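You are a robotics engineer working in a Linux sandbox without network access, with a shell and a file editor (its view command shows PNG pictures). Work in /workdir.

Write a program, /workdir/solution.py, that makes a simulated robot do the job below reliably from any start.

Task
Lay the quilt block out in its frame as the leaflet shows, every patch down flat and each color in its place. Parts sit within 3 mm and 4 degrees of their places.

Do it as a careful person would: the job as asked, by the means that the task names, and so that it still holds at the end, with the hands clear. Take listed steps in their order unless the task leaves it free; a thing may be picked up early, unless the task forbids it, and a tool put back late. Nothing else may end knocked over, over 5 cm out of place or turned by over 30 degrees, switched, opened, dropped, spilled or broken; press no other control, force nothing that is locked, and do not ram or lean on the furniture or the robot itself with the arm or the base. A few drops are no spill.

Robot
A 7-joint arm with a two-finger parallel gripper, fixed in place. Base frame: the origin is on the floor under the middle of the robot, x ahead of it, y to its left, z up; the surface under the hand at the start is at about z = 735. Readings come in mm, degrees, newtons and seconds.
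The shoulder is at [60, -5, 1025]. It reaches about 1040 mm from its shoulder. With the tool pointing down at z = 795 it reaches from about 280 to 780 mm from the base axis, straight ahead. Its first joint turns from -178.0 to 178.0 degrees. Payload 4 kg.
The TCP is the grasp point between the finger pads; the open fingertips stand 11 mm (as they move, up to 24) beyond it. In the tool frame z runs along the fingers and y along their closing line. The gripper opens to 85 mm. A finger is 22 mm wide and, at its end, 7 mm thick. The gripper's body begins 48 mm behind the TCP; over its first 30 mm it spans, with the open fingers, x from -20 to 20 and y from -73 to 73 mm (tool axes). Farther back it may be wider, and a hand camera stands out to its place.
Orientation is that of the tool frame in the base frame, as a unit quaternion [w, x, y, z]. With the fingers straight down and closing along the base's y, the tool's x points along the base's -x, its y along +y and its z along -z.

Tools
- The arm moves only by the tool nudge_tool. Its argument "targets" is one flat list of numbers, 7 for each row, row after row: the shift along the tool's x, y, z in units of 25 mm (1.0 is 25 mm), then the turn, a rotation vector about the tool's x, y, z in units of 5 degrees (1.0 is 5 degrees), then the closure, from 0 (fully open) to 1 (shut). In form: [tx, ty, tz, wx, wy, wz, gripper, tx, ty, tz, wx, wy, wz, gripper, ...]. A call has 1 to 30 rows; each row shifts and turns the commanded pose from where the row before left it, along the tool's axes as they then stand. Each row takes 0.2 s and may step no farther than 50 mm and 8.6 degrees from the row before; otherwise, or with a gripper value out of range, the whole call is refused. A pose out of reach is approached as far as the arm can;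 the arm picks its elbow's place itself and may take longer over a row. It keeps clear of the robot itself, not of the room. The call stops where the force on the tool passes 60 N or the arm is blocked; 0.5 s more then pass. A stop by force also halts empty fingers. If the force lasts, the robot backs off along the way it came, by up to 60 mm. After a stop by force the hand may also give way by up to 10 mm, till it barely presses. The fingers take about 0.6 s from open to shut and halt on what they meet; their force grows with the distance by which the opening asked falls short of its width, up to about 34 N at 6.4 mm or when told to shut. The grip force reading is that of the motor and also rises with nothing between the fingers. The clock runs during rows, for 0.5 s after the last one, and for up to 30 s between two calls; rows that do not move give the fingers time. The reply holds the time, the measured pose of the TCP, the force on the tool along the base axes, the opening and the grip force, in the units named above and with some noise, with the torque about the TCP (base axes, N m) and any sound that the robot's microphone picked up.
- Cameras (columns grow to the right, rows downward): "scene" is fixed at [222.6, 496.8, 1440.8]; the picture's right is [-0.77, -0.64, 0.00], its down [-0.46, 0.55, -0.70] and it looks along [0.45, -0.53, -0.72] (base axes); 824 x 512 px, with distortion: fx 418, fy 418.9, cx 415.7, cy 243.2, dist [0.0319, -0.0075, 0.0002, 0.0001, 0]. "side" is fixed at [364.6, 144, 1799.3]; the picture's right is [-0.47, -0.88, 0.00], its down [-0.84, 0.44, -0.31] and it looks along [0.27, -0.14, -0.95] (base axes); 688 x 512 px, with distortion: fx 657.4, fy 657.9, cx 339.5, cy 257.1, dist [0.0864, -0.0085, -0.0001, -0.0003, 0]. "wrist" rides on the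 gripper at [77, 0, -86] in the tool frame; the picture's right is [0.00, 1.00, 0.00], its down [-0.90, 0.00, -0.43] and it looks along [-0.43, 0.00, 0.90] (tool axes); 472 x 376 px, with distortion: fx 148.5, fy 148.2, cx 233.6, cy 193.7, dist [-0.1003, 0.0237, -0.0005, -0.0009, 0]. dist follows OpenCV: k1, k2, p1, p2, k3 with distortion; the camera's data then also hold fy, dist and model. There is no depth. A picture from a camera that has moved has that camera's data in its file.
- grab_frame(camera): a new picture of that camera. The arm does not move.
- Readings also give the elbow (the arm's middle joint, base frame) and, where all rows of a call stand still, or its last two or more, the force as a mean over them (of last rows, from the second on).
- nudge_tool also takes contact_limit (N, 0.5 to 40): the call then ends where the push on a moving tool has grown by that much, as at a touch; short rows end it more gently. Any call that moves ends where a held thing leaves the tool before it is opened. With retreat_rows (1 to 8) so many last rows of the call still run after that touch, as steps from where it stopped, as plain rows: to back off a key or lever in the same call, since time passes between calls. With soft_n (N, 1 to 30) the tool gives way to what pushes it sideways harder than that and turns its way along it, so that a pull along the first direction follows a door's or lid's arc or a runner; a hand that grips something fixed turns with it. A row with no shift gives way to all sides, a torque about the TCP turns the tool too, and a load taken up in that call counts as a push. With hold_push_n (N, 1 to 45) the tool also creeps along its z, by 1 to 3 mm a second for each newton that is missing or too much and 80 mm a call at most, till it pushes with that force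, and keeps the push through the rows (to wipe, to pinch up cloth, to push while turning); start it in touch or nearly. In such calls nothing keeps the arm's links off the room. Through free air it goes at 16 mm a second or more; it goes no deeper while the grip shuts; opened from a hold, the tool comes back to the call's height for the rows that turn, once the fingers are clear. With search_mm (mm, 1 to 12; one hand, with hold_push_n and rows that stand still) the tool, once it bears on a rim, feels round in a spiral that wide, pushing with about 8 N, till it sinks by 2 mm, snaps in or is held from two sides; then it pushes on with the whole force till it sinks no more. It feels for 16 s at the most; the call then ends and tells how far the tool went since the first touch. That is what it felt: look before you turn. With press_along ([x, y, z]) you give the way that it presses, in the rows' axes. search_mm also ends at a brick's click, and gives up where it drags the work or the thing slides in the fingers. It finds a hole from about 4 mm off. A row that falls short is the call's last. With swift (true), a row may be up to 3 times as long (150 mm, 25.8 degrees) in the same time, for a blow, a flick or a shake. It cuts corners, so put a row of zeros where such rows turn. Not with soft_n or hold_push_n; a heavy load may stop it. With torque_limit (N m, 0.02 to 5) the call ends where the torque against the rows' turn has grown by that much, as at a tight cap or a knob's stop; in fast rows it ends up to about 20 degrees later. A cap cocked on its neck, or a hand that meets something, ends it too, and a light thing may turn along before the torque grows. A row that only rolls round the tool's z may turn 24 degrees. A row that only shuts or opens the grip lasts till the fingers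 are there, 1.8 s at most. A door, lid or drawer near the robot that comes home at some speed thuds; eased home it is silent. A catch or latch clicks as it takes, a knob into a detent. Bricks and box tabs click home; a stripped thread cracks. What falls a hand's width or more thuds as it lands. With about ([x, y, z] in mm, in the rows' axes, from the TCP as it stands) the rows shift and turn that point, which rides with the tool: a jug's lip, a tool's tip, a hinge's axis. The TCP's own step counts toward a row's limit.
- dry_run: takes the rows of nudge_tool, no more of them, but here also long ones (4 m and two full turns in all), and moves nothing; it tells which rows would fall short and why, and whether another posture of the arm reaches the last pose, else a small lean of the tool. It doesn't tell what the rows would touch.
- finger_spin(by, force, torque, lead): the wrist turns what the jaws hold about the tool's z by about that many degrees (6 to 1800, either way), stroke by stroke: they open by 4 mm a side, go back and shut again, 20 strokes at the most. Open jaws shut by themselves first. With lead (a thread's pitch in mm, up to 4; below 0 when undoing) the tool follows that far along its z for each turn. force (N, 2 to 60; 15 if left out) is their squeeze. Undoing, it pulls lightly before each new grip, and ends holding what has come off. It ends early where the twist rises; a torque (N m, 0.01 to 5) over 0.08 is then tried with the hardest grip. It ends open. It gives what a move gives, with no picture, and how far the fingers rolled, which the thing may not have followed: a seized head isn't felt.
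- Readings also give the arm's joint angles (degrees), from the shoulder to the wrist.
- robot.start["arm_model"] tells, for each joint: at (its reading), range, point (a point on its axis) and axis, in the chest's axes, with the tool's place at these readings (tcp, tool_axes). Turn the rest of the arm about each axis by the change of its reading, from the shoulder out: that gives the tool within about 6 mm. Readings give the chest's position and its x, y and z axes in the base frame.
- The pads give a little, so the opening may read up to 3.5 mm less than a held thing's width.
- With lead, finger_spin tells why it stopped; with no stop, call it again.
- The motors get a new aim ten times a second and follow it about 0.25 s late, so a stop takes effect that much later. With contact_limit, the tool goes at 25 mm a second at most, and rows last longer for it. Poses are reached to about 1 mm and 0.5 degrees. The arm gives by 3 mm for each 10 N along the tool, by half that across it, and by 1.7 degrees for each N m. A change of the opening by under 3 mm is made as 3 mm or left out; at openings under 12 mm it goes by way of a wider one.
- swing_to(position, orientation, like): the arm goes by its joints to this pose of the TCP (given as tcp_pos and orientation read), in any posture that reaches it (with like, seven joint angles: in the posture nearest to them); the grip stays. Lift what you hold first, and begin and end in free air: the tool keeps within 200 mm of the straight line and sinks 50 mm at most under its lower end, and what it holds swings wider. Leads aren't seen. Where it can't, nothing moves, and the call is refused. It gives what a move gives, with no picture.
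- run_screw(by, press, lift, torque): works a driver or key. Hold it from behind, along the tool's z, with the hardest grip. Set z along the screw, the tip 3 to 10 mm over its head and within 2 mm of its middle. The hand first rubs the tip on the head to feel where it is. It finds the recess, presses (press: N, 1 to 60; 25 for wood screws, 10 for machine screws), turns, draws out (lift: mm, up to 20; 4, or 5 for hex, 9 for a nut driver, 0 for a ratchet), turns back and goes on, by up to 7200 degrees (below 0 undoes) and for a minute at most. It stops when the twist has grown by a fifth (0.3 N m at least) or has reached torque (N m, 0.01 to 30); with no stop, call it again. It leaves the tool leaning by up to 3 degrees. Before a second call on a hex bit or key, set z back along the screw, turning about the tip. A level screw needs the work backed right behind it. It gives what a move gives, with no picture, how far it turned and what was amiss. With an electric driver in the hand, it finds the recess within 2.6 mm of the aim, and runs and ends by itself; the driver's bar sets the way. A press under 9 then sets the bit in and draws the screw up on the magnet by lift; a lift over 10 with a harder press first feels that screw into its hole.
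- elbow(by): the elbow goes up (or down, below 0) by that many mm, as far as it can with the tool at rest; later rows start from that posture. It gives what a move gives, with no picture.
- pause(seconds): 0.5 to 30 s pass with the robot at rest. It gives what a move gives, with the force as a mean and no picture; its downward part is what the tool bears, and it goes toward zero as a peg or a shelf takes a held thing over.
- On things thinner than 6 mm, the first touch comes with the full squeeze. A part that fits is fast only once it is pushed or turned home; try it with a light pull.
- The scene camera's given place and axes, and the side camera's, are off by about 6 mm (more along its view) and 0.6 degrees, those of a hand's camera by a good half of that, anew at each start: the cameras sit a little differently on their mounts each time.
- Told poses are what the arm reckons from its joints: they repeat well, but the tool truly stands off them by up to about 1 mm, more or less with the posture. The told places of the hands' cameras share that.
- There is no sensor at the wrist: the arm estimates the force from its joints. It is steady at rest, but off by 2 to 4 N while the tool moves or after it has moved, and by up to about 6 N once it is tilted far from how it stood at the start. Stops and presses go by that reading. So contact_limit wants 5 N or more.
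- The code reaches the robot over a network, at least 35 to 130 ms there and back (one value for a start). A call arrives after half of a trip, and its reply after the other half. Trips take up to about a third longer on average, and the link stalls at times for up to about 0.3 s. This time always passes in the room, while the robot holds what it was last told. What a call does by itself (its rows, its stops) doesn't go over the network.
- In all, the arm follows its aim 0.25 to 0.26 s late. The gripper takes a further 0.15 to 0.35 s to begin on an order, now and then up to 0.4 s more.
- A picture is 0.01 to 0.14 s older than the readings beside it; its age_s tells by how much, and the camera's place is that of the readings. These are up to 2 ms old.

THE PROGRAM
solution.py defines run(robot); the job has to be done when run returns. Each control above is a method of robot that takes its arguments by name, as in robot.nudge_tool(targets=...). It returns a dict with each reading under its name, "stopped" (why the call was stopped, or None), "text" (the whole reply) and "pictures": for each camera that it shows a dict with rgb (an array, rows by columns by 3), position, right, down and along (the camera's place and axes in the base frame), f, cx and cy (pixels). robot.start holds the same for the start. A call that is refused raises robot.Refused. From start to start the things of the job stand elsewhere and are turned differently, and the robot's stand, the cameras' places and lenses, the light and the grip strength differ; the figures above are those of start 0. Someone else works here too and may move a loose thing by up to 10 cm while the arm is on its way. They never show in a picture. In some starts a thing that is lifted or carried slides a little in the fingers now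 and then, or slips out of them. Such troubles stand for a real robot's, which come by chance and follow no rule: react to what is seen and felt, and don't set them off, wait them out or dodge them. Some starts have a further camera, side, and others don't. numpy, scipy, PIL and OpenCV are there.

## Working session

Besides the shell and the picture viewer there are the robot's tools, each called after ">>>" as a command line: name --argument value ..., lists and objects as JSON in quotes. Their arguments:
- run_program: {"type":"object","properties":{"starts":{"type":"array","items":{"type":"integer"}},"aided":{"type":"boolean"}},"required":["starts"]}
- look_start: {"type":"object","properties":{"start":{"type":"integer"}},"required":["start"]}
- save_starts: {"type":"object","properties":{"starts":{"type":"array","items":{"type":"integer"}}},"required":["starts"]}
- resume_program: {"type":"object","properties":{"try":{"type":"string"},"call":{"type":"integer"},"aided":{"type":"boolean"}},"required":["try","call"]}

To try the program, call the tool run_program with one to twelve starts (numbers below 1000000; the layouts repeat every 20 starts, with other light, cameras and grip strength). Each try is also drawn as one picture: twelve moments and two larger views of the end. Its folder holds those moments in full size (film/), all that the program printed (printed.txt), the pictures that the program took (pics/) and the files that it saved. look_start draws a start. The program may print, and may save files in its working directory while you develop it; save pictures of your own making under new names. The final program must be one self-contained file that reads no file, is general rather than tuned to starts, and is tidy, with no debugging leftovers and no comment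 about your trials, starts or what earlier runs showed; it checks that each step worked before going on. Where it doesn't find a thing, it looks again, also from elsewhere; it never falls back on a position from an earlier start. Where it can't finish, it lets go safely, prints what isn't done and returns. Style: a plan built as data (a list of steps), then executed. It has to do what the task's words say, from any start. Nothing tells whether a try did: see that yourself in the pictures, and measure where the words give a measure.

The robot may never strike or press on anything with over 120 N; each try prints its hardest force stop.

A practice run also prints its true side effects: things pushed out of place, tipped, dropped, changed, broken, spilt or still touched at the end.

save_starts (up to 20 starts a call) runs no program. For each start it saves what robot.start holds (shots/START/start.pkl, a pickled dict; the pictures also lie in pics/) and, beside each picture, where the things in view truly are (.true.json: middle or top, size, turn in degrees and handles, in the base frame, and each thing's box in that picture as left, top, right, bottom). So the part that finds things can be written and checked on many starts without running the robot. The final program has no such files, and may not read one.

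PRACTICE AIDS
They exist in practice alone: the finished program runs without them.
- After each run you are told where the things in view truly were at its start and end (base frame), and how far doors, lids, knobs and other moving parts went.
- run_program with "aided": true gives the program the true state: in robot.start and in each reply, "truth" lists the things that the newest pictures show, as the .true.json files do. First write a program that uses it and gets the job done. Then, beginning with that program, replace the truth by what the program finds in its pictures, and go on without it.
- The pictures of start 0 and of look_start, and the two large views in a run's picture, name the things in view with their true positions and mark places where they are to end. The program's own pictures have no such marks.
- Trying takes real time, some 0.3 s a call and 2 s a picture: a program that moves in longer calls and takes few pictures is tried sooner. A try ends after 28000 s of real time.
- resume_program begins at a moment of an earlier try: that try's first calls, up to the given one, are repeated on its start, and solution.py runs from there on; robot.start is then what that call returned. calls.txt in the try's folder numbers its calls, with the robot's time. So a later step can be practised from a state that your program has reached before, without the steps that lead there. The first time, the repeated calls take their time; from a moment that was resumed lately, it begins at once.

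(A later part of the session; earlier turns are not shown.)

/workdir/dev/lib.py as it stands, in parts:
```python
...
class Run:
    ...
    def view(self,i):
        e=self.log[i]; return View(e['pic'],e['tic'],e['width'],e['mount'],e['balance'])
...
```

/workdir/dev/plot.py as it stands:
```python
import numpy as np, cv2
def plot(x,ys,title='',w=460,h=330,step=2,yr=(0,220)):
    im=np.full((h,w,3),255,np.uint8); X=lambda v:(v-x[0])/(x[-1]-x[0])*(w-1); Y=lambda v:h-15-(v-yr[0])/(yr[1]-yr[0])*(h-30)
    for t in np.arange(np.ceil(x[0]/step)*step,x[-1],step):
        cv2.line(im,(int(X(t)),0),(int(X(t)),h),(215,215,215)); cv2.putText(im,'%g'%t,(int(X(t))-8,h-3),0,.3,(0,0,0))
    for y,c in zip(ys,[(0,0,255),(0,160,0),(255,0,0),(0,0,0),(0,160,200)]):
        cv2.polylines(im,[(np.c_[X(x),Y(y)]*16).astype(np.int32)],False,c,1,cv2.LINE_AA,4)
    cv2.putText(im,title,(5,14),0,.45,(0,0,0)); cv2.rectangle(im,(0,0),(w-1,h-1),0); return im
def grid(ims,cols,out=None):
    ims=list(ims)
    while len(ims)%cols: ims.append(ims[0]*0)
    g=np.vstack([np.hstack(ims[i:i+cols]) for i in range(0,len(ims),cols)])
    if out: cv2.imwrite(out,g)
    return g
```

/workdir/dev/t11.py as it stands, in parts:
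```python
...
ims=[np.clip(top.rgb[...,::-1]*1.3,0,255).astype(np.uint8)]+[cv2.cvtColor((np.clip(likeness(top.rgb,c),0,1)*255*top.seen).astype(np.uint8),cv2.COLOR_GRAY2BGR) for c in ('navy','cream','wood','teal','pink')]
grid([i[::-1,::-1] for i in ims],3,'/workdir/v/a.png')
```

```bash
cd /workdir; ls runs/005_start0 runs/005_start0/film; head -c 14000 runs/005_start0/printed.txt
```

```text
runs/005_start0:
calls.txt
film
film.png
log.pkl
pics
printed.txt
solution.py

runs/005_start0/film:
00_0s.png
01_54s.png
02_103s.png
03_164s.png
04_258s.png
05_401s.png
06_552s.png
07_726s.png
08_917s.png
09_1129s.png
10_1397s.png
11_1707s.png
    [pic 0]    [pic 1]    [pic 2]    [pic 3]    [pic 4]    [pic 5]calibrated [ 0.81 -1.41 -0.73  0.23 -0.01 -0.03  0.   -0.69 -0.24] [629.45  -0.24 761.17] [-0.05  0.15 -0.42] 0.9872521246458924 [0.96 1.   1.05]
    [pic 6]    frame [0.09 0.08 0.18 0.   0.01 0.01] 1.0 142 142
    stopped: stopped in row 15: the [629.9  -0.5 781.7] 13.7
floor -3.466877270781424 757.7 [ 0.81 -2.9   2.4 ]
    [pic 7]    [pic 8]  loose arch navy [ 753.8 -216.5  748.5] -2.4
  loose arch navy [753.7 213.2 748.6] 1.6
  loose arch navy [ 679.1 -216.   748.6] 2.5
  loose arch navy [678.8 213.8 748.8] -3.4
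  loose corner square pink [749.6 333.2 748.9] 4.4
  loose corner square pink [680.1 393.7 748.8] -6.2
  loose corner square teal [ 633.  -395.5  748.7] 2.5
  loose corner square teal [ 638.6 -325.5  748.7] -3.8
  loose curve cream [ 594.8 -214.9  748.8] 1.6
  loose curve cream [594.3 214.3 748.7] -2.3
  loose curve cream [529.4 216.5 748.7] 3.4
  loose curve cream [ 530.  -216.6  748.7] -4.6
  loose large square yellow [ 739.8 -361.1  748.8] 48.5
  loose triangle pink [ 543.4 -329.7  748.7] -2.1
  loose triangle pink [ 522.7 -399.7  748.8] -178.2
  loose triangle teal [664.7 323.6 748.7] 1.6
  loose triangle teal [544.7 329.9 748.7] -93.1
far left teal corner square
    [pic 9]    [pic 10]  examine [ 638.97 -325.23  748.78] 0.3 0.92 36
  grasp 0.2 lean 0 twist -50.0 at [ 638.98 -325.27  748.78] from above [ 0.07  0.02 -0.1   0.02 -0.01 -0.02]
  width 11.8 [-0.19 -0.13 -0.28  0.15  0.01 -0.28]
    [pic 11]    held firm [ 0.88 -0.46  0.06  0.01  0.02 -0.45] 1.0 4 free [-0.07 -0.46  2.16  0.12  0.45 -1.57] 1.0
    frame [-0.55  0.76  0.42 -0.09 -0.12  0.01] 1.0 156 156
      settle [ 0.46 -0.56 -0.49 -0.03 -0.05 -0.16]
      settle [ 0.46 -0.56 -0.39 -0.03 -0.05 -0.16]
      settle [ 0.36  0.84  0.41 -0.03 -0.05 -0.16]
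      settle [ 0.16  0.74 -0.09 -0.03 -0.05  0.41]
    stopped: stopped in row 10: the [706.4  75.7 789.9] 11.8
    [pic 12]    held firm [ 0.67 -0.36  0.05  0.01  0.01 -0.38] 1.0 4 free [-0.11 -0.36  1.69  0.09  0.37 -1.03] 1.0
    frame [ 0.2  -0.03  0.25 -0.14 -0.12  0.02] 0.99 118 119
  touch entry [-3. -3.] 3.6 off [-0.11 -0.88  0.04  0.03 -0.05 -0.14] 3.6 arm [ 0.06 -0.76 -0.19 -0.03 -0.05 -0.16]
      settle [-0.34 -0.36  0.    0.    0.   -0.14]
      settle [-0.24 -0.36  0.2   0.    0.   -0.14]
      settle [-0.24 -0.36  0.2   0.    0.   -0.14]
      settle [ 0.26  0.04  0.   -0.02  0.16  0.43]
  slid [ 0.13 -0.11  0.    0.   -0.   -0.14]
    [pic 13]    [pic 14]    frame [-0.26 -0.66  0.15  0.05 -0.03 -0.04] 1.0 135 135
  check [-0.27 -0.09  0.    0.    0.   -0.29] 1.0 free [ 0.07  0.15 -0.13  0.77  0.03  0.27] 0.86 OFF [1.04 0.43] crowd 0.34
near left pink corner square
    [pic 15]    [pic 16]  examine [749.47 334.1  749.76] 1.1 0.86 32
  grasp 1.8 lean 12 twist -6.0 at [749.53 334.12 748.99] from above [-0.01  0.07 -0.18  0.01  0.02  0.32]
  width 11.8 [ 0.08 -0.32  0.19 -0.16  0.17  0.01]
    [pic 17]    held firm [-0.69 -0.45  0.01  0.   -0.   -0.48] 1.0 4 free [-1.08 -0.42  1.48  0.04  0.44 -0.92] 1.0
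    frame [-0.22 -0.6  -0.35  0.07  0.09 -0.01] 1.0 175 175
      settle [-0.2   0.1   0.37 -0.22 -0.16  0.05]
    stopped: stopped in row 10: the [548.9  75.5 792.8] 11.8
    [pic 18]    held firm [-0.7  -0.29 -0.    0.   -0.    0.05] 1.0 4 free [-0.94 -0.28  0.92  0.02  0.28 -0.18] 1.0
    frame [ 0.09  0.17 -0.35  0.07 -0.03  0.01] 1.0 127 127
  touch entry [ 3. -3.] 3.6 off [ 0.08 -0.38  0.64 -0.12  0.08  0.32] 3.6 arm [ 0.1  -0.1   0.47 -0.12 -0.04  0.08]
      settle [ 0.27 -0.22  0.1  -0.1  -0.12  0.3 ]
      settle [ 0.37 -0.22 -0.1  -0.07  0.   -0.16]
      settle [-0.03 -0.12  0.1  -0.04 -0.22 -0.16]
  slid [-0.02 -0.15 -0.    0.    0.   -0.16]
    [pic 19]    [pic 20]    frame [-0.44 -0.57  0.12  0.03 -0.01  0.01] 1.0 118 118
  check [0.39 0.14 0.   0.   0.   0.17] 1.0 free [ 0.    0.07  0.22 -0.13  0.41  0.04] 0.89 OFF [1.03 0.01] crowd 0.38
near right teal corner square
    [pic 21]    [pic 22]  examine [ 634.02 -395.08  748.45] 0.8 0.95 36
  grasp 0.1 lean 0 twist -38.0 at [ 634.02 -395.23  748.74] from above [ 0.12  0.04 -0.14  0.02 -0.01  0.16]
  width 11.8 [-0.92  0.24 -0.74 -0.09 -0.09  0.25]
    [pic 23]    held firm [ 1.03 -0.37  0.06  0.01  0.02 -0.19] 0.75 3 free [ 0.17 -0.51  2.38  0.14  0.51 -1.99] 0.75
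    frame [ 1.17  0.01 -0.22  0.    0.04  0.13] 1.0 64 64
      settle [-0.74 -0.56 -0.52  0.19 -0.01  0.21]
      settle [ 0.16  0.34 -0.62  0.19 -0.01  0.21]
      settle [-0.64  0.24  0.48 -0.47  0.07 -0.27]
      settle [ 0.26 -0.06  0.08  0.28 -0.08  0.21]
    stopped: stopped in row 10: the [552.4 -77.8 789.5] 11.8
    [pic 24]    held firm [ 0.38 -0.1   0.02  0.    0.01 -0.32] 1.0 4 free [ 0.17 -0.08  0.45  0.02  0.12 -0.48] 1.0
    frame [ 0.08  0.26 -0.09  0.02 -0.09 -0.05] 1.0 43 43
  touch entry [3. 3.] 3.6 off [ 0.22 -0.89  0.02 -0.14  0.08 -0.28] 2.6 arm [ 0.26 -0.16 -0.02 -0.13 -0.05 -0.27]
      settle [ 0.54 -0.01 -0.2   0.    0.   -0.12]
      settle [ 0.34 -0.11 -0.2   0.02 -0.16 -0.12]
      settle [-1.06 -0.11  0.4  -0.    0.   -0.28]
      settle [-0.26  0.39  0.3   0.    0.    0.2 ]
  slid [ 0.54 -0.01  0.   -0.    0.    0.2 ]
    [pic 25]    [pic 26]    frame [-1.36 -1.03  0.05  0.03 -0.12 -0.18] 1.0 111 111
  check [0.85 0.36 0.   0.   0.   0.01] 1.0 free [-0.07  0.06 -0.25  0.28  1.09  0.15] 0.92 OFF [0.73 0.21] crowd 1.45
    [pic 27]    [pic 28]  examine [548.93 -80.67 762.48] 0.9 0.92 35
  grasp 0.0 lean 0 twist -66.0 at [549.06 -80.69 762.67] from above [ 0.16  0.04 -0.25  0.01 -0.   -0.16]
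  width 11.8 [-0.48 -0.3  -0.27  0.04  0.22 -0.22]
    [pic 29]    held firm [ 2.17 -0.58  0.13  0.01  0.04 -0.06] 1.0 4 free [ 0.82 -0.53  3.01  0.14  0.86 -0.88] 1.0
    SLIP
    frame [ 0.16  0.48 -0.05  0.04 -0.07 -0.03] 1.0 41 41
      settle [ 0.77  0.7   0.1   0.11 -0.23 -0.27]
      settle [-0.23 -0.4   0.4  -0.25  0.05  0.14]
      settle [-0.23 -0.4   0.3  -0.18  0.14  0.24]
      settle [-0.33 -0.1  -0.7   0.23  0.11 -0.18]
  slid [-0.58  0.09  0.   -0.   -0.   -0.18]
    [pic 30]    [pic 31]    frame [-2.   -1.66 -0.08  0.   -0.09  0.21] 1.0 108 108
  check [0.74 0.83 0.   0.   0.   0.12] 1.0 free [ 0.05  0.02 -0.18 -0.    0.33  0.07] 0.89 OFF [0.74 0.05] crowd 0.94
far right pink corner square
    [pic 32]    [pic 33]  examine [679.33 394.02 749.55] 0.5 0.81 30
  grasp 1.4 lean 8 twist 57.0 at [679.35 394.1  748.86] from above [-0.03  0.1  -0.3  -0.   -0.   -0.14]
  width 12.6 [-0.8  -0.04  0.38  0.21  0.15  0.27]
    [pic 34]    held firm [-0.23 -0.01 -0.1  -0.   -0.02  0.29] 1.0 5 free [ 0.24 -0.02 -1.48 -0.01 -0.48  0.37] 1.0
    frame [ 0.67  1.68  0.09  0.02 -0.01 -0.02] 1.0 41 41
      settle [-0.27  0.18 -0.53 -0.13 -0.2   0.17]
      settle [-0.17 -0.02  0.47  0.35  0.06 -0.26]
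      settle [-0.47  0.28 -0.43 -0.13 -0.2   0.17]
      settle [-0.27  0.18 -0.23  0.05  0.62  0.29]
    stopped: stopped in row 10: the [702.3 -79.2 792.2] 12.6
    [pic 35]    held firm [-0.49 -0.07 -0.02 -0.   -0.01  0.1 ] 1.0 5 free [-0.49 -0.08 -0.08  0.   -0.05  0.08] 1.0
    frame [ 0.36  0.17  0.19 -0.   -0.01  0.01] 1.0 26 26
  touch entry [-3.  3.] 3.6 off [ 1.09 -0.41  0.19 -0.07 -0.2  -0.4 ] 2.4 arm [ 1.23 -0.22  0.27 -0.1  -0.19 -0.3 ]
      settle [-0.19  0.52  0.2   0.21  0.24 -0.27]
      settle [-0.19  0.32 -0.1  -0.14 -0.01 -0.06]
      settle [-0.09  0.32 -0.1  -0.14 -0.01 -0.06]
      settle [ 0.81 -0.88  0.    0.31 -0.11  0.09]
  slid [ 0.95 -0.84  0.   -0.    0.    0.05]
    [pic 36]    [pic 37]    frame [ 0.62 -1.63  0.01 -0.07 -0.04 -0.07] 1.0 126 126
  check [-1.34  1.15  0.    0.    0.   -0.37] 1.0 free [-0.04  0.21 -0.91  0.54  0.47  0.29] 0.89 OFF [0.78 0.31] crowd 0.49
    [pic 38]    [pic 39]    frame [-1.63  0.16  0.05  0.01 -0.02 -0.04] 1.0 139 139
    frame [ 1.48 -0.9  -0.02  0.09 -0.02  0.01] 1.0 138 138
  inspect far left teal corner square    [-0.57  0.07 -1.57] 0.73 free [ 0.96  0.35 -0.7   0.96 -1.88  2.22] 0.93 rise 0.41 OFF [0.19 0.77] [0.79 2.  ]
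  inspect near left pink corner square   [ 0.13 -0.11 -0.03] 0.9 free [ 0.29 -0.15  0.42  0.66  2.24  0.05] 0.97 rise 1.91 OFF [-0.39  0.78] [0.88 0.02]
  inspect near right teal corner square  [ 0.03 -0.23  0.08] 0.86 free [ 0.23  0.11  0.33 -0.36  0.95  0.07] 0.93 rise 1.13 OFF [-0.71 -0.2 ] [0.74 0.03]
  inspect far right pink corner square   [-0.72  0.03 -0.4 ] 0.67 free [ 2.11 -0.18 -1.95 -0.32 -3.16 -0.17] 0.93 rise -0.72 OFF [-0.21 -0.56] [0.6  0.72]
far navy arch
    [pic 40]    [pic 41]  examine [ 753.81 -215.45  748.04] 0.9 0.95 60
  grasp 0.7 lean 4 twist 15.0 at [ 753.87 -215.5   748.41] from above [ 0.08  0.15 -0.19 -0.01 -0.   -0.16]
  width 12.6 [-0.21  0.33 -0.04  0.01 -0.16 -0.25]
    [pic 42]    held firm [ 0.71 -0.25 -0.21 -0.02  0.03  0.14] 1.0 10 free [ 0.83 -0.17 -0.4  -0.24  0.84  0.03] 1.0
    frame [ 0.    1.37 -0.19  0.06  0.02  0.34] 1.0 12 12
      settle [-0.41  0.56  0.16  0.22  0.07  0.09]
      settle [ 0.39 -0.34  0.16  0.22  0.07  0.09]
      settle [-0.51  0.26  0.06 -0.24 -0.27  0.07]
      settle [-0.41  0.16 -0.14 -0.24 -0.27  0.07]
    stopped: stopped in row 10: the [717.   -2.9 790.6] 12.6
    [pic 43]    held firm [ 1.03 -0.13  0.24 -0.02  0.    0.55] 0.8 8 free [-0.02 -0.56  2.25 -0.73  0.52  0.18] 1.0
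    SLIP
    frame [-0.    0.07 -0.04  0.    0.   -0.07] 1.0 7 7
  touch entry [-2.25  0.  ] 1.0 off [ 1.16 -0.05  2.22  0.66 -0.07 -0.2 ] 1.0 arm [ 0.99 -0.44  0.06 -0.1   0.42 -0.38]
      settle [ 0.63  0.25 -0.18  0.32  0.27 -0.22]
      settle [ 0.53  0.35 -0.08 -0.14  0.04 -0.23]
      settle [-0.27  0.05 -0.08 -0.15  0.05  0.23]
      settle [-0.27  0.05 -0.08 -0.15  0.05  0.23]
    stopped: stopped in row 8: the  [716.3  -3.  791.1] 12.6
    [pic 44]    held firm [-0.54 -0.72 -0.2  -0.06  0.01 -0.06] 1.0 10 free [-0.5  -0.5  -0.35 -0.55  0.37 -0.3 ] 1.0
    frame [-0.    0.04 -0.03  0.    0.01  0.  ] 1.0 7 7
  touch entry [-2.25  0.  ] 1.0 off [ 0.68 -0.15  2.62  0.01  0.03 -0.26] 1.0 arm [ 0.43 -0.45  2.72 -0.03  0.04 -0.23]
      settle [ 0.2  -0.05  0.52 -0.11  0.03 -0.26]
      settle [-0.4  -1.25 -0.08  0.33 -0.32  0.21]
      settle [-0.    0.35  0.02 -0.01  0.03  0.2 ]
      settle [ 0.2   0.35  0.22  0.01  0.03 -0.26]
    stopped: stopped in row 10: the [716.2  -3.1 790.6] 12.6
    [pic 45]    held firm [-0.45 -0.77 -0.13 -0.07  0.   -0.02] 1.0 10 free [-0.41 -0.53 -0.24 -0.6  -0.02 -0.28] 1.0
    frame [ 0.    0.09 -0.04  0.01  0.   -0.03] 1.0 7 7
  touch entry [-2.25  0.  ] 1.0 off [ 0.54 -0.22  2.16  0.12  0.04 -0.21] 0.8 arm [ 0.6  -0.25  2.12  0.12  0.03 -0.26]
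      settle [-0.31 -0.1   0.4  -0.12 -0.11 -0.21]
      settle [-0.01 -0.4  -0.5   0.11  0.35  0.13]
      settle [ 0.09 -0.2   0.9  -0.12  0.01  0.13]
      settle [ 0.09 -0.2  -0.5  -0.12  0.01  0.13]
  slid [ 0.08 -0.31  0.   -0.    0.    0.13]
    [pic 46]    [pic 47]    frame [-0.12 -0.51 -0.2   0.02  0.02 -0.25] 1.0 108 108
  check [-0.29 -0.14  0.    0.    0.    0.12] 0.86 free [-0.07  0.37  2.24  1.82  0.53  0.18] 0.79 OFF [0.75 0.26] crowd 0.7
left navy arch
    [pic 48]    [pic 49]  examine [ 678.65 -215.43  748.26] 1.0 0.93 62
  grasp 0.3 lean 0 twist 22.0 at [ 678.75 -215.44  748.55] from above [-0.01  0.11 -0.05 -0.02 -0.   -0.12]
  width 12.6 [ 0.53 -0.08  0.35 -0.17 -0.16  0.  ]
    [pic 50]    held firm [ 0.13  0.01 -0.07  0.    0.    0.08] 0.9 9 free [ 0.19 -0.01 -0.18 -0.01 -0.03  0.07] 0.9
    frame [-0.56  0.   -0.17 -0.01  0.03  0.14] 1.0 13 13
      settle [ 0.6   0.   -0.21 -0.25  0.    0.26]
      settle [-0.8   0.   -1.11  0.07  0.16 -0.14]
      settle [ 0.4   0.4   0.29  0.15  0.08 -0.14]
      settle [ 0.3   0.4   0.19  0.15  0.08 -0.14]
    stopped: stopped in row 10: the [627.3  86.8 790.3] 12.6
    [pic 51]    held firm [-0.04 -0.2   0.37 -0.02 -0.03 -0.24] 0.8 8 free [-0.87  0.1   1.72  0.07  0.17 -0.19] 1.0
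    SLIP
    frame [-0.12  0.   -0.04  0.01  0.01  0.01] 1.0 8 8
  touch entry [ 0.   -2.25] 1.0 off [-0.1   0.41  1.58 -0.11 -0.21  0.18] 1.0 arm [-0.4  -0.4  -0.01 -0.25 -0.16  0.42]
      settle [ 0.1  -0.14  0.6   0.    0.    0.18]
      settle [ 0.1  -0.24  0.6  -0.   -0.    0.1 ]
      settle [-0.3  -0.04 -0.8   0.    0.    0.18]
      settle [-0.   -0.24  0.3  -0.   -0.    0.1 ]
  slid [-0.1  -0.14  0.    0.    0.   -0.3 ]
    [pic 52]    [pic 53]    frame [-0.35 -0.27 -0.22  0.01  0.02 -0.11] 1.0 120 120
  check [-0.46 -0.15  0.    0.    0.    0.53] 0.86 free [ 0.27 -0.12  2.57 -0.04 -0.87 -0.19] 0.79 OFF [0.76 0.23] crowd 0.59
near navy arch
    [pic 54]    [pic 55]  examine [679.66 214.17 748.59] 0.1 0.91 62
  grasp 3.4 lean 0 twist 153.0 at [679.64 214.16 748.67] from above [ 0.03  0.23 -0.17  0.03  0.   -0.02]
  width 12.6 [ 0.26 -0.06 -0.67  0.22 -0.12  0.22]
    [pic 56]    held firm [ 0.85  0.21 -0.33 -0.03  0.14  0.69] 0.88 15 free [ 1.23 -0.07 -1.1  -0.07  3.52  0.27] 1.0
    frame [ 0.56 -0.24 -0.08  0.02 -0.02  0.04] 1.0 127 127
      settle [-0.59  0.41 -0.03 -0.08 -0.18  0.22]
      settle [ 0.31 -0.39  0.47  0.03 -0.19 -0.35]
      settle [-0.09  0.31 -0.63 -0.06  0.16 -0.01]
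      settle [ 0.11  0.21  0.17 -0.18  0.05  0.1 ]
    stopped: stopped in row 10: the [538.9  -1.6 789.7] 12.6
    [pic 57]    held firm [ 0.2   0.16  0.44 -0.05  0.28  0.51] 0.94 16 free [-0.01  0.19  0.52 -0.12  2.37  0.45] 0.94
    frame [ 0.12 -0.18 -0.13  0.03 -0.12  0.01] 0.99 92 93
  touch entry [2.5 0.5] 1.0 off [ 0.3   0.26  0.47 -0.07  0.07 -0.11] 0.6 arm [ 0.11  0.11 -0.13 -0.07  0.04 -0.01]
      settle [ 0.41  0.15  0.   -0.11  0.01 -0.11]
      settle [ 0.31  0.15 -0.1  -0.11  0.01 -0.11]
      settle [ 0.01  0.25  0.   -0.13 -0.22 -0.11]
  slid [ 0.11  0.19  0.    0.    0.   -0.11]
    [pic 58]    [pic 59]    frame [-0.89 -0.45 -0.14  0.03  0.03 -0.02] 1.0 81 81
  check [-0.19 -0.53  0.    0.    0.   -0.09] 0.81 free [ 0.2   0.3   0.78  1.02 -0.28 -0.45] 0.85 OFF [0.95 0.2 ] crowd 0.43
right navy arch
    [pic 60]    [pic 61]  examine [754.14 214.24 748.6 ] 0.6 0.91 59
  grasp 0.9 lean 4 twist -16.0 at [754.09 214.23 748.58] from above [ 0.05  0.21 -0.
```

View /workdir/start0/pics/000_side.png

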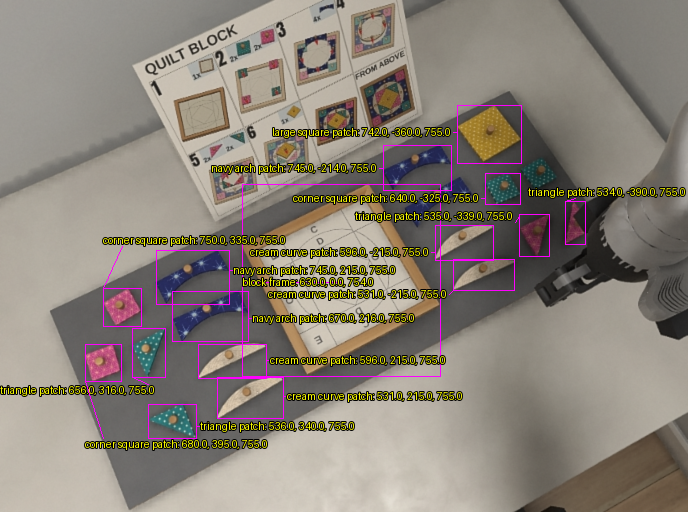

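```bash
cd /workdir; cat dev/t14.py; cat runs/005_start0/calls.txt | head -60; wc -l runs/005_start0/calls.txt
```

```text
import lib
from lib import *
R=Run('005')
byname={s.name:s for s in SLOTS}
def laid(i,F,but=None): return [(SHAPES[byname[n].kind.shape],F@T) for n,T in R.log[i]['laid'].items() if n!=but]
def track(i):
    v=R.view(i); F=R.log[i]['frame']; f=fit_frame(v,F,(2,2,.4,.1,.1,.6),(5,2),laid(i,F)); v.anchor(f.pose,F); return v,F,f
for i,e in enumerate(R.log[:94]):
    if e['who'][:2]==['look_down','check']:
        n=list(e['laid'])[-1]; sl=byname[n]; sh=SHAPES[sl.kind.shape]
        v,F,f=track(i); R.log[i-1]['frame']=F@f.pose@np.linalg.inv(F)@np.eye(4) if 0 else F
        w=R.view(i-1); w.anchor(f.pose,F); O=Others(F,laid(i,F,n))
        fit=fit_patch([v],sh,F@e['laid'][n],LYING,(5,3,2),O); free=fit_patch([v,w],sh,fit.pose,LOOSE,(3,2),O)
        print(i,'%-30s'%n,round(fit.share,2),difference(np.linalg.inv(F)@fit.pose,place_of(sl))[:2],'free',difference(free.pose,fit.pose),round(free.share,2),'rise %.1f'%rise(sh,np.linalg.inv(F)@free.pose))
    if e['who'][1:3]==['<listcomp>','inspect'] and R.log[i-1]['who']==e['who'] or (e['who'][1]=='inspect' and R.log[i-1]['who']==e['who']):
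        (v,F,f),(w,_,g)=track(i),track(i-1)
        for n,T in e['laid'].items():
            sl=byname[n]; sh=SHAPES[sl.kind.shape]; O=Others(F,laid(i,F,n))
            fit=fit_patch([v,w],sh,F@T,LYING,(4,2),O); free=fit_patch([v,w],sh,fit.pose,LOOSE,(4,2),O)
            k=fit_pose([v,w],knob_marks,F@T,(3,3,3,.01,.01,.01),(4,2))
            print('   INSP %-30s'%n,round(fit.share,2),difference(fit.pose,F@T)[[0,1,5]],'free',difference(free.pose,fit.pose),round(free.share,2),'rise %.1f'%rise(sh,np.linalg.inv(F)@free.pose),'knob',difference(k.pose,F@T)[:3],k.count,k.expected)
1 1.4 s nudge_tool
2 7.2 s nudge_tool
3 7.3 s grab_frame
4 11.0 s nudge_tool
5 11.1 s grab_frame
6 14.9 s nudge_tool
7 15.0 s grab_frame
8 18.4 s nudge_tool
9 18.6 s grab_frame
10 22.0 s nudge_tool
11 22.1 s grab_frame
12 25.5 s nudge_tool
13 25.6 s grab_frame
14 27.3 s nudge_tool
15 31.7 s nudge_tool
16 31.8 s grab_frame
17 33.0 s nudge_tool
18 36.6 s nudge_tool
19 38.0 s nudge_tool
20 39.0 s nudge_tool
21 41.6 s nudge_tool
22 41.7 s grab_frame
23 47.8 s nudge_tool
24 47.9 s grab_frame
25 54.1 s nudge_tool
26 54.2 s grab_frame
27 56.9 s nudge_tool
28 57.0 s grab_frame
29 58.3 s nudge_tool
30 60.5 s nudge_tool
31 61.7 s nudge_tool
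32 65.8 s nudge_tool
33 65.9 s grab_frame
34 67.7 s nudge_tool
35 68.7 s nudge_tool
36 69.7 s nudge_tool
37 70.8 s nudge_tool
38 71.8 s nudge_tool
39 74.4 s nudge_tool
40 74.6 s grab_frame
41 77.0 s nudge_tool
42 78.0 s nudge_tool
43 79.1 s nudge_tool
44 80.1 s nudge_tool
45 81.1 s nudge_tool
46 82.3 s nudge_tool
47 83.5 s nudge_tool
48 85.3 s nudge_tool
49 86.6 s nudge_tool
50 86.7 s grab_frame
51 90.2 s nudge_tool
52 90.3 s grab_frame
53 92.8 s nudge_tool
54 92.9 s grab_frame
55 94.8 s nudge_tool
56 94.9 s grab_frame
57 96.2 s nudge_tool
58 98.2 s nudge_tool
59 99.6 s nudge_tool
60 103.3 s nudge_tool
1102 runs/005_start0/calls.txt
```

```bash
cd /workdir; grep -v settle runs/005_start0/printed.txt | sed -n '128,215p' | cut -c1-210
```

```text
  width 12.6 [ 0.26 -0.06 -0.67  0.22 -0.12  0.22]
    [pic 56]    held firm [ 0.85  0.21 -0.33 -0.03  0.14  0.69] 0.88 15 free [ 1.23 -0.07 -1.1  -0.07  3.52  0.27] 1.0
    frame [ 0.56 -0.24 -0.08  0.02 -0.02  0.04] 1.0 127 127
    stopped: stopped in row 10: the [538.9  -1.6 789.7] 12.6
    [pic 57]    held firm [ 0.2   0.16  0.44 -0.05  0.28  0.51] 0.94 16 free [-0.01  0.19  0.52 -0.12  2.37  0.45] 0.94
    frame [ 0.12 -0.18 -0.13  0.03 -0.12  0.01] 0.99 92 93
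  touch entry [2.5 0.5] 1.0 off [ 0.3   0.26  0.47 -0.07  0.07 -0.11] 0.6 arm [ 0.11  0.11 -0.13 -0.07  0.04 -0.01]
  slid [ 0.11  0.19  0.    0.    0.   -0.11]
    [pic 58]    [pic 59]    frame [-0.89 -0.45 -0.14  0.03  0.03 -0.02] 1.0 81 81
  check [-0.19 -0.53  0.    0.    0.   -0.09] 0.81 free [ 0.2   0.3   0.78  1.02 -0.28 -0.45] 0.85 OFF [0.95 0.2 ] crowd 0.43
right navy arch
    [pic 60]    [pic 61]  examine [754.14 214.24 748.6 ] 0.6 0.91 59
  grasp 0.9 lean 4 twist -16.0 at [754.09 214.23 748.58] from above [ 0.05  0.21 -0.34  0.03 -0.02 -0.11]
  width 12.6 [-0.6  -0.02  0.6  -0.02  0.01 -0.11]
    [pic 62]    held firm [0.2  0.19 0.   0.02 0.03 0.35] 1.0 10 free [0.16 0.13 0.08 0.08 3.26 0.41] 1.0
    frame [ 1.39 -0.    0.18 -0.02 -0.06  0.27] 1.0 12 12
    stopped: stopped in row 10: the [627.9 -91.  791.5] 12.6
    [pic 63]    held firm [ 0.72 -0.02  0.41 -0.   -0.02 -0.1 ] 1.0 10 free [ 0.27  0.11  1.39  0.12 -0.42 -0.03] 1.0
    frame [-0.22  0.   -0.24  0.01  0.01 -0.12] 1.0 8 8
  touch entry [-0.25  2.5 ] 1.0 off [ 0.69 -0.03  0.36 -0.02 -0.03  0.02] 0.4 arm [ 0.21 -0.29 -0.31 -0.01  0.05  0.13]
  slid [ 0.66 -0.91  0.   -0.   -0.    0.02]
    [pic 64]    [pic 65]    frame [-0.41 -2.25 -0.15  0.01 -0.02 -0.14] 1.0 94 94
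  check [-0.25  0.96  0.    0.    0.    0.01] 0.84 free [-0.1   0.1   1.28  0.6   0.86 -0.09] 0.7 OFF [0.86 0.03] crowd 0.41
    [pic 66]    [pic 67]    frame [-1.24  0.53 -0.17  0.01 -0.   -0.06] 1.0 108 108
    frame [ 1.63 -0.72 -0.    0.06 -0.02 -0.01] 1.0 107 107
  inspect far left teal corner square    [-0.5   0.09 -0.71] 0.67 free [ 1.19  0.26 -0.9   0.83 -2.5   2.66] 0.93 rise 0.40 OFF [0.26 0.79] [0.83 1.14]
  inspect near left pink corner square   [-0.55  0.05  0.12] 0.79 free [ 0.33 -0.62  0.84 -0.55 -0.83  0.17] 0.72 rise 1.65 OFF [-1.08  0.94] [1.43 0.13]
  inspect near right teal corner square  [-0.11 -0.12 -0.13] 0.72 free [ 0.67 -0.    2.    4.49 -1.49 -0.93] 0.72 rise 4.47 OFF [-0.85 -0.09] [0.85 0.18]
  inspect far right pink corner square   [-0.84  0.21 -0.62] 0.67 free [ 3.8  -0.25 -3.7   0.49 -4.83 -2.17] 0.73 rise -1.58 OFF [-0.33 -0.38] [0.5  0.93]
  inspect far navy arch                  [0.88 0.86 0.73] 0.88 free [ 1.47  0.09 -3.8  -0.57  1.09 -0.08] 0.88 rise -2.69 OFF [1.48 0.41] [1.53 0.98]
  inspect left navy arch                 [ 0.23 -0.09 -0.16] 0.79 free [ 0.01 -0.19  0.58  0.23 -0.75 -0.14] 0.85 rise 1.91 OFF [-0.33  0.42] [0.54 0.07]
  inspect near navy arch                 [-0.26  0.26 -0.04] 0.82 free [ 0.03 -0.02  0.1   0.14 -0.4  -0.06] 0.82 rise 0.82 OFF [-1.14 -0.08] [1.14 0.23]
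  inspect right navy arch                [-0.04 -0.02  0.03] 0.85 free [-0.07  0.1   0.19  0.2   0.26 -0.21] 0.89 rise 1.23 OFF [ 0.38 -0.77] [0.86 0.05]
far cream curve
    [pic 68]    [pic 69]  examine [ 529.51 -215.42  748.7 ] 0.2 1.0 56
  grasp 0.1 lean 0 twist 21.0 at [ 529.5  -215.4   748.68] from above [ 0.03  0.18 -0.26 -0.    0.02 -0.02]
  width 12.6 [ 0.3  -0.11 -0.18  0.12  0.   -0.15]
    [pic 70]    held firm [-0.43 -0.1  -0.15 -0.    0.12 -0.11] 1.0 12 free [-0.06 -0.25  0.05 -0.09  5.67 -0.09] 1.0
    frame [-0.35  1.22 -0.05  0.06  0.01  0.21] 1.0 19 19
    [pic 71]    held firm [ 0.17 -0.15 -0.13 -0.    0.05 -1.1 ] 0.42 5 free [ 2.83  0.02 -2.39 -0.28  9.82 -0.46] 0.8
    SLIP
    frame [ 0.    0.2  -0.05  0.01  0.02 -0.07] 1.0 12 12
  touch entry [-5.    0.25] 3.24 off [-3.52  0.14 -2.08  0.3  -9.89 -0.29] 5.23 arm [-0.54  0.34  0.24 -0.02 -0.12  0.08]
  slid [ 0.78  0.12  0.    0.   -0.    0.21]
    [pic 72]    [pic 73]    frame [ 3.71 -1.15 -0.3  -0.    0.03 -0.03] 1.0 96 96
  check [-0.62  0.08  0.    0.    0.    0.55] 0.94 free [-0.07 -0.    1.45 -0.38 -2.13 -0.02] 0.8 OFF [1.08 0.76] crowd 0.55
left cream curve
    [pic 74]    [pic 75]  examine [ 594.3  -215.26  748.2 ] 0.3 0.98 55
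  grasp 0.3 lean 0 twist 24.0 at [ 594.32 -215.23  748.4 ] from above [ 0.06  0.09 -0.58 -0.01  0.01 -0.05]
  width 12.6 [-0.61  0.12 -0.3  -0.1   0.01 -0.12]
    [pic 76]    held firm [-1.34  0.1   0.01 -0.   -0.06  0.26] 0.62 8 free [-2.94  0.34  1.44 -0.   -4.81  0.09] 0.73
    SHIFT
    frame [ 0.03 -0.2   0.   -0.02 -0.    0.24] 1.0 19 19
    stopped: stopped in row 10: the [629.6  56.1 789.7] 12.6
    [pic 77]    held firm [ 1.19 -0.09 -0.1   0.    0.09 -0.44] 0.58 7 free [ 2.78 -0.23 -2.69  0.13  1.28 -0.01] 0.83
    SLIP
    frame [ 0.06  0.    0.06  0.01 -0.    0.1 ] 1.0 12 12
  touch entry [-1.5 -5. ] 2.4 off [-0.09 -2.74 -2.9   1.03 -0.26  0.02] 2.4 arm [ 0.04  0.14 -0.12 -0.23 -0.13  0.12]
  slid [-0.31  0.8   0.   -0.    0.    0.01]
    [pic 78]    [pic 79]    frame [-0.39  2.11 -0.1   0.05 -0.01 -0.2 ] 1.0 84 84
  check [ 0.07 -0.31  0.    0.    0.   -0.25] 0.87 free [ 0.06 -0.03  0.65  2.7   0.23  0.01] 0.78 OFF [1.41 0.24] crowd -0.27
near cream curve
    [pic 80]    [pic 81]  examine [594.97 214.27 749.39] 1.2 0.96 53
  grasp 3.2 lean 0 twist 151.0 at [594.95 214.16 749.13] from above [ 0.02  0.05  0.21  0.02 -0.02 -0.06]
  width 12.6 [-0.22 -0.05  0.17  0.1   0.04 -0.29]
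    [pic 82]    held firm [1.02 0.21 0.11 0.01 0.01 0.4 ] 0.8 8 free [0.75 0.15 0.4  0.12 1.41 0.58] 0.8
    frame [ 0.47  0.19 -0.27  0.01 -0.02  0.11] 1.0 82 82
    stopped: stopped in row 10: the [568.2  -4.6 790.6] 12.6
    [pic 83]    held firm [ 1.12 -0.09  0.08 -0.01  0.03  0.13] 1.0 10 free [ 0.37 -0.2   0.76 -0.21  3.83  0.27] 1.0
    frame [ 0.13  0.17 -0.07  0.03 -0.05  0.02] 1.0 62 62
  touch entry [ 5. -1.] 3.0 off [-0.1  -0.05  0.22  0.01  0.04 -0.22] 2.8 arm [ 0.08 -0.07  0.4   0.02  0.03 -0.06]
  slid [ 0.02  0.28 -0.   -0.   -0.    0.24]
    [pic 84]    [pic 85]    frame [-0.52 -0.78 -0.2   0.04  0.01 -0.  ] 1.0 74 74
  check [-0.56  0.13  0.    0.    0.    0.09] 0.77 free [-0.15  0.11  0.   -0.16  4.36 -0.03] 0.88 OFF [1.5  0.33] crowd -0.24
right cream curve
    [pic 86]    [pic 87]  examine [530.07 214.19 749.71] 0.6 0.96 54
  grasp 0.3 lean 0 twist -22.0 at [530.   214.26 749.21] from above [-0.05  0.1   0.28 -0.    0.02 -0.06]
  width 12.6 [-0.29  0.14 -0.11  0.12 -0.1   0.22]
    [pic 88]    held firm [-0.81 -0.2  -0.09 -0.01  0.04 -0.06] 0.67 8 free [-0.86 -0.31  0.84 -0.24  5.13 -0.21] 0.62
    frame [ 0.32  0.47 -0.24  0.01 -0.02  0.01] 1.0 19 19
    stopped: stopped in row 10: the [631.2 -67.1 790.6] 12.6
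    [pic 89]    held firm [-0.28  0.31 -0.13  0.02  0.07  0.46] 0.67 8 free [ 1.12  0.72 -2.28  0.61  1.17  0.68] 0.73
    frame [ 0.44 -0.   -0.06 -0.01 -0.03 -0.  ] 1.0 12 12
  touch entry [0.25 5.  ] 2.0 off [-0.8   0.28  0.43  0.21  0.08  0.2 ] 1.0 arm [-0.09 -0.08  0.66  0.21  0.06 -0.06]
  slid [ 0.11  0.12  0.    0.   -0.   -0.04]
    [pic 90]    [pic 91]    frame [-0.39 -0.75  0.05 -0.04 -0.07 -0.04] 1.0 63 63
  check [-0.11 -0.41  0.    0.    0.   -0.19] 0.71 free [-0.14  0.16  2.28 -2.63  0.16  0.01] 0.67 OFF [1.19 0.23] crowd -0.08
    [pic 92]    [pic 93]    frame [-1.02  0.26  0.14  0.07  0.02 -0.04] 1.0 76 76
```

```bash
cd /workdir/dev; cat > t15.py <<'E'
from lib import *
R=Run('005')
ims=[]
for i in (11,12,17,18,42,43,56,57,70,71,82,83):
    v=R.view(i); im=np.clip(v.image[:,:,::-1]*1.2,0,255).astype(np.uint8)[120:300,110:360]
    im=cv2.resize(im,None,fx=2,fy=2,interpolation=cv2.INTER_CUBIC); cv2.putText(im,str(i),(5,20),0,.6,(0,0,255),2); ims.append(im)
grid(ims,4,'/workdir/v/a.png')
E
python3 t15.py
```

```text
(no output)
```

View /workdir/v/a.png

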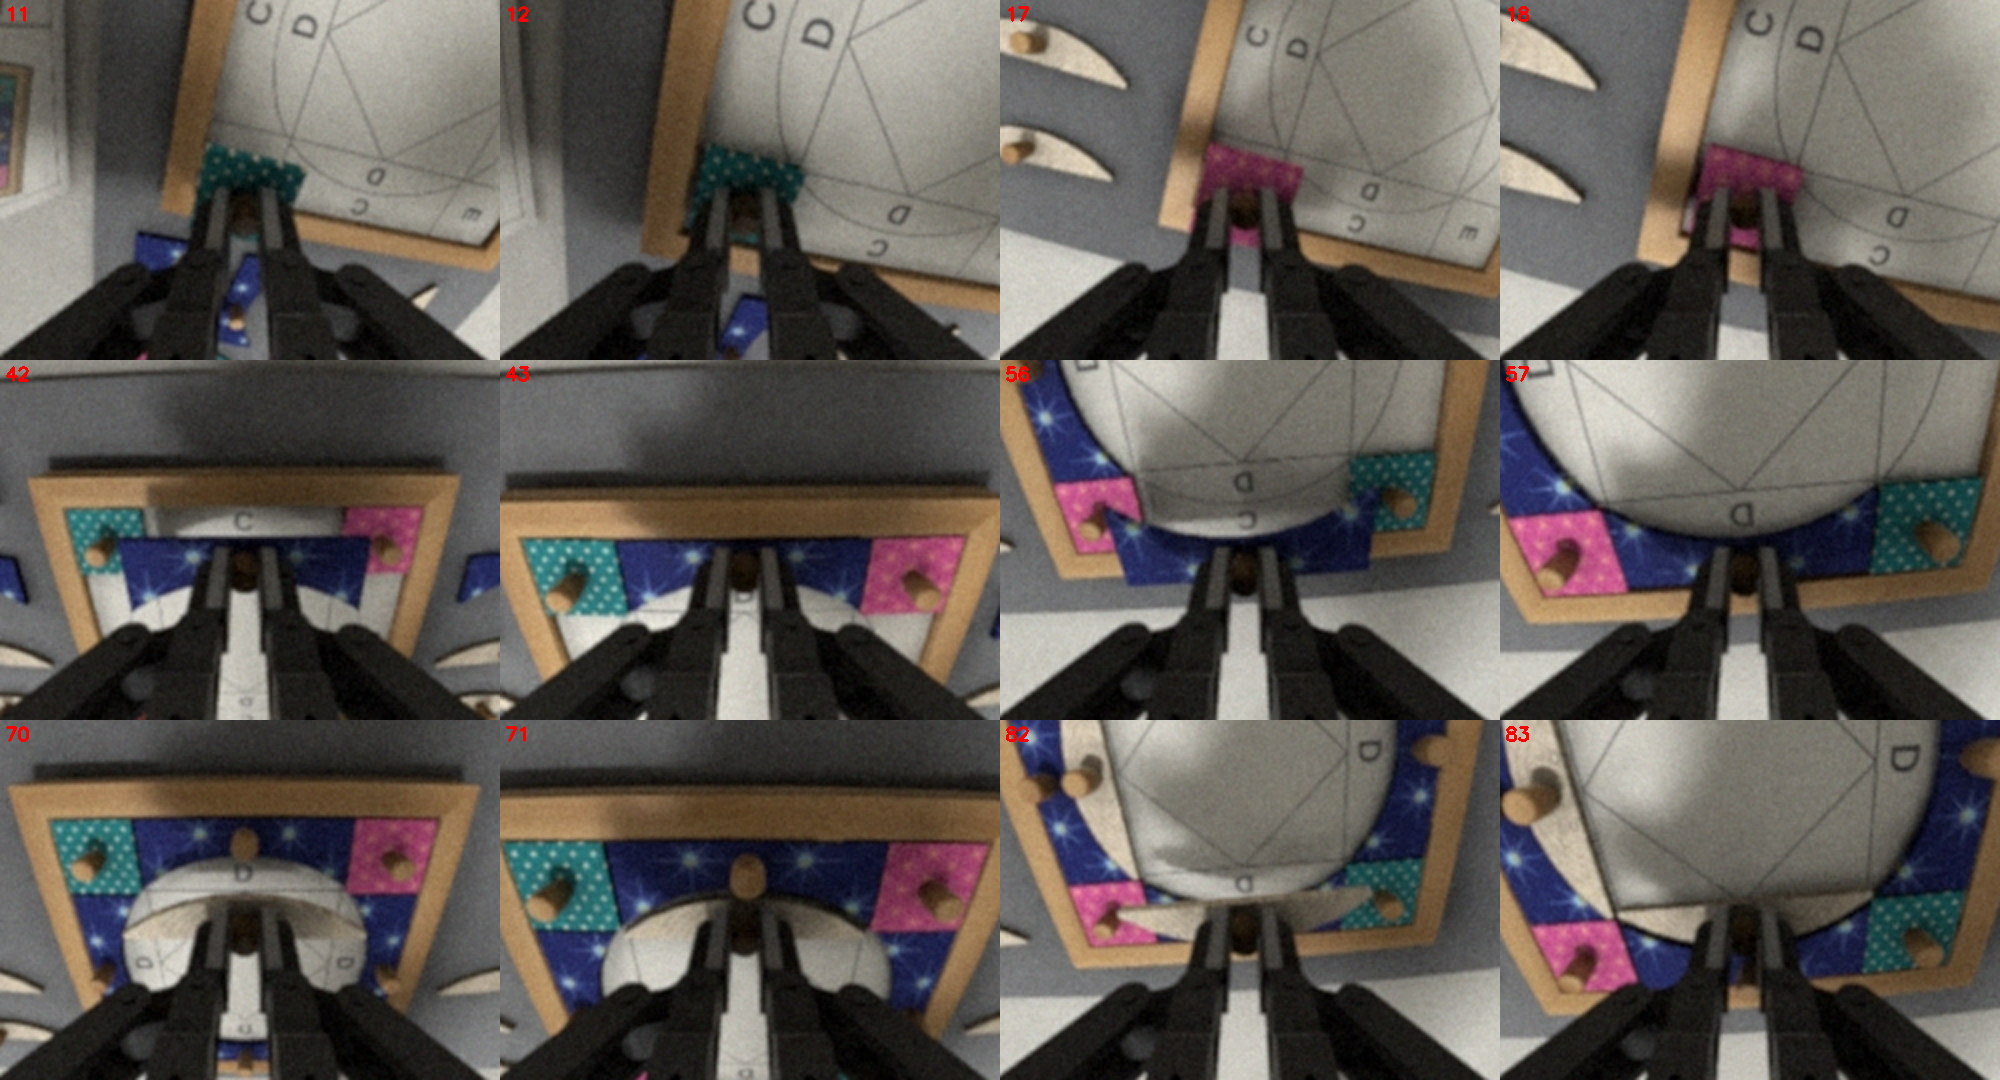

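```bash
cd /workdir; ls shots/1 shots/1/pics; python3 -c "
import json,glob
d=json.load(open(glob.glob('shots/1/pics/*wrist*.true.json')[0]))
print(type(d)); 
for e in (d if isinstance(d,list) else d['things'] if 'things' in d else [d])[:6]: print(e)
"; grep -v settle runs/005_start0/printed.txt | grep -n -i "setback\|stopped" | grep -v "stopped in row" | cut -c1-250 | head -20
```

```text
shots/1:
pics
start.pkl

shots/1/pics:
000_scene.json
000_scene.png
000_scene.true.json
000_side.json
000_side.png
000_side.true.json
000_wrist.json
000_wrist.png
000_wrist.true.json
<class 'dict'>
{'name': 'block frame', 'centre': [630.0, 0.0, 754.0], 'size': [240.0, 240.0, 20.0], 'yaw': -90.0, 'tilt': 0, 'foot_top_z': [744.0, 764.0], 'box': [285, 179, 382, 249]}
{'name': 'large square patch', 'centre': [742.0, -360.0, 755.0], 'size': [80.0, 80.0, 23.0], 'yaw': -86.0, 'tilt': 0, 'foot_top_z': [744.0, 767.0], 'box': [202, 234, 229, 253]}
{'name': 'triangle patch', 'centre': [656.0, 316.0, 755.0], 'size': [56.0, 56.0, 23.0], 'yaw': 2.0, 'tilt': 0, 'foot_top_z': [744.0, 767.0], 'box': [399, 212, 424, 227]}
{'name': 'cream curve patch', 'centre': [596.0, 215.0, 755.0], 'size': [114.0, 23.0, 23.0], 'yaw': -92.0, 'tilt': 0, 'foot_top_z': [744.0, 767.0], 'box': [378, 201, 411, 210]}
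{'name': 'navy arch patch', 'centre': [745.0, 215.0, 755.0], 'size': [114.0, 41.0, 23.0], 'yaw': -88.0, 'tilt': 0, 'foot_top_z': [744.0, 767.0], 'box': [357, 235, 391, 249]}
{'name': 'corner square patch', 'centre': [750.0, 335.0, 755.0], 'size': [44.0, 44.0, 23.0], 'yaw': -85.0, 'tilt': 0, 'foot_top_z': [744.0, 767.0], 'box': [394, 235, 411, 246]}
229:Setback in 'inspect the block after each curve is laid': not in place: near left pink corner square, far navy arch, left navy arch, near navy arch, far cream curve
284:Setback in 'inspect the block after each corner square is laid': not in place: near right teal corner square, near left pink corner square
357:Setback in 'inspect the block after each corner square is laid': not in place: near left pink corner square, near right teal corner square
533:Setback in 'inspect the block after each corner square is laid': not in place: far right pink corner square, near left pink corner square
606:Setback in 'inspect the block after each corner square is laid': not in place: near right teal corner square, near left pink corner square
740:Setback in 'lay the near navy arch': the patch does not go down
774:Setback in 'lay the near navy arch': the patch has moved
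841:Setback in 'inspect the block after each arch is laid': not in place: left cream curve, far right pink corner square, near right teal corner square
945:Setback in 'inspect the block after each corner square is laid': not in place: near right teal corner square, far right pink corner square
```

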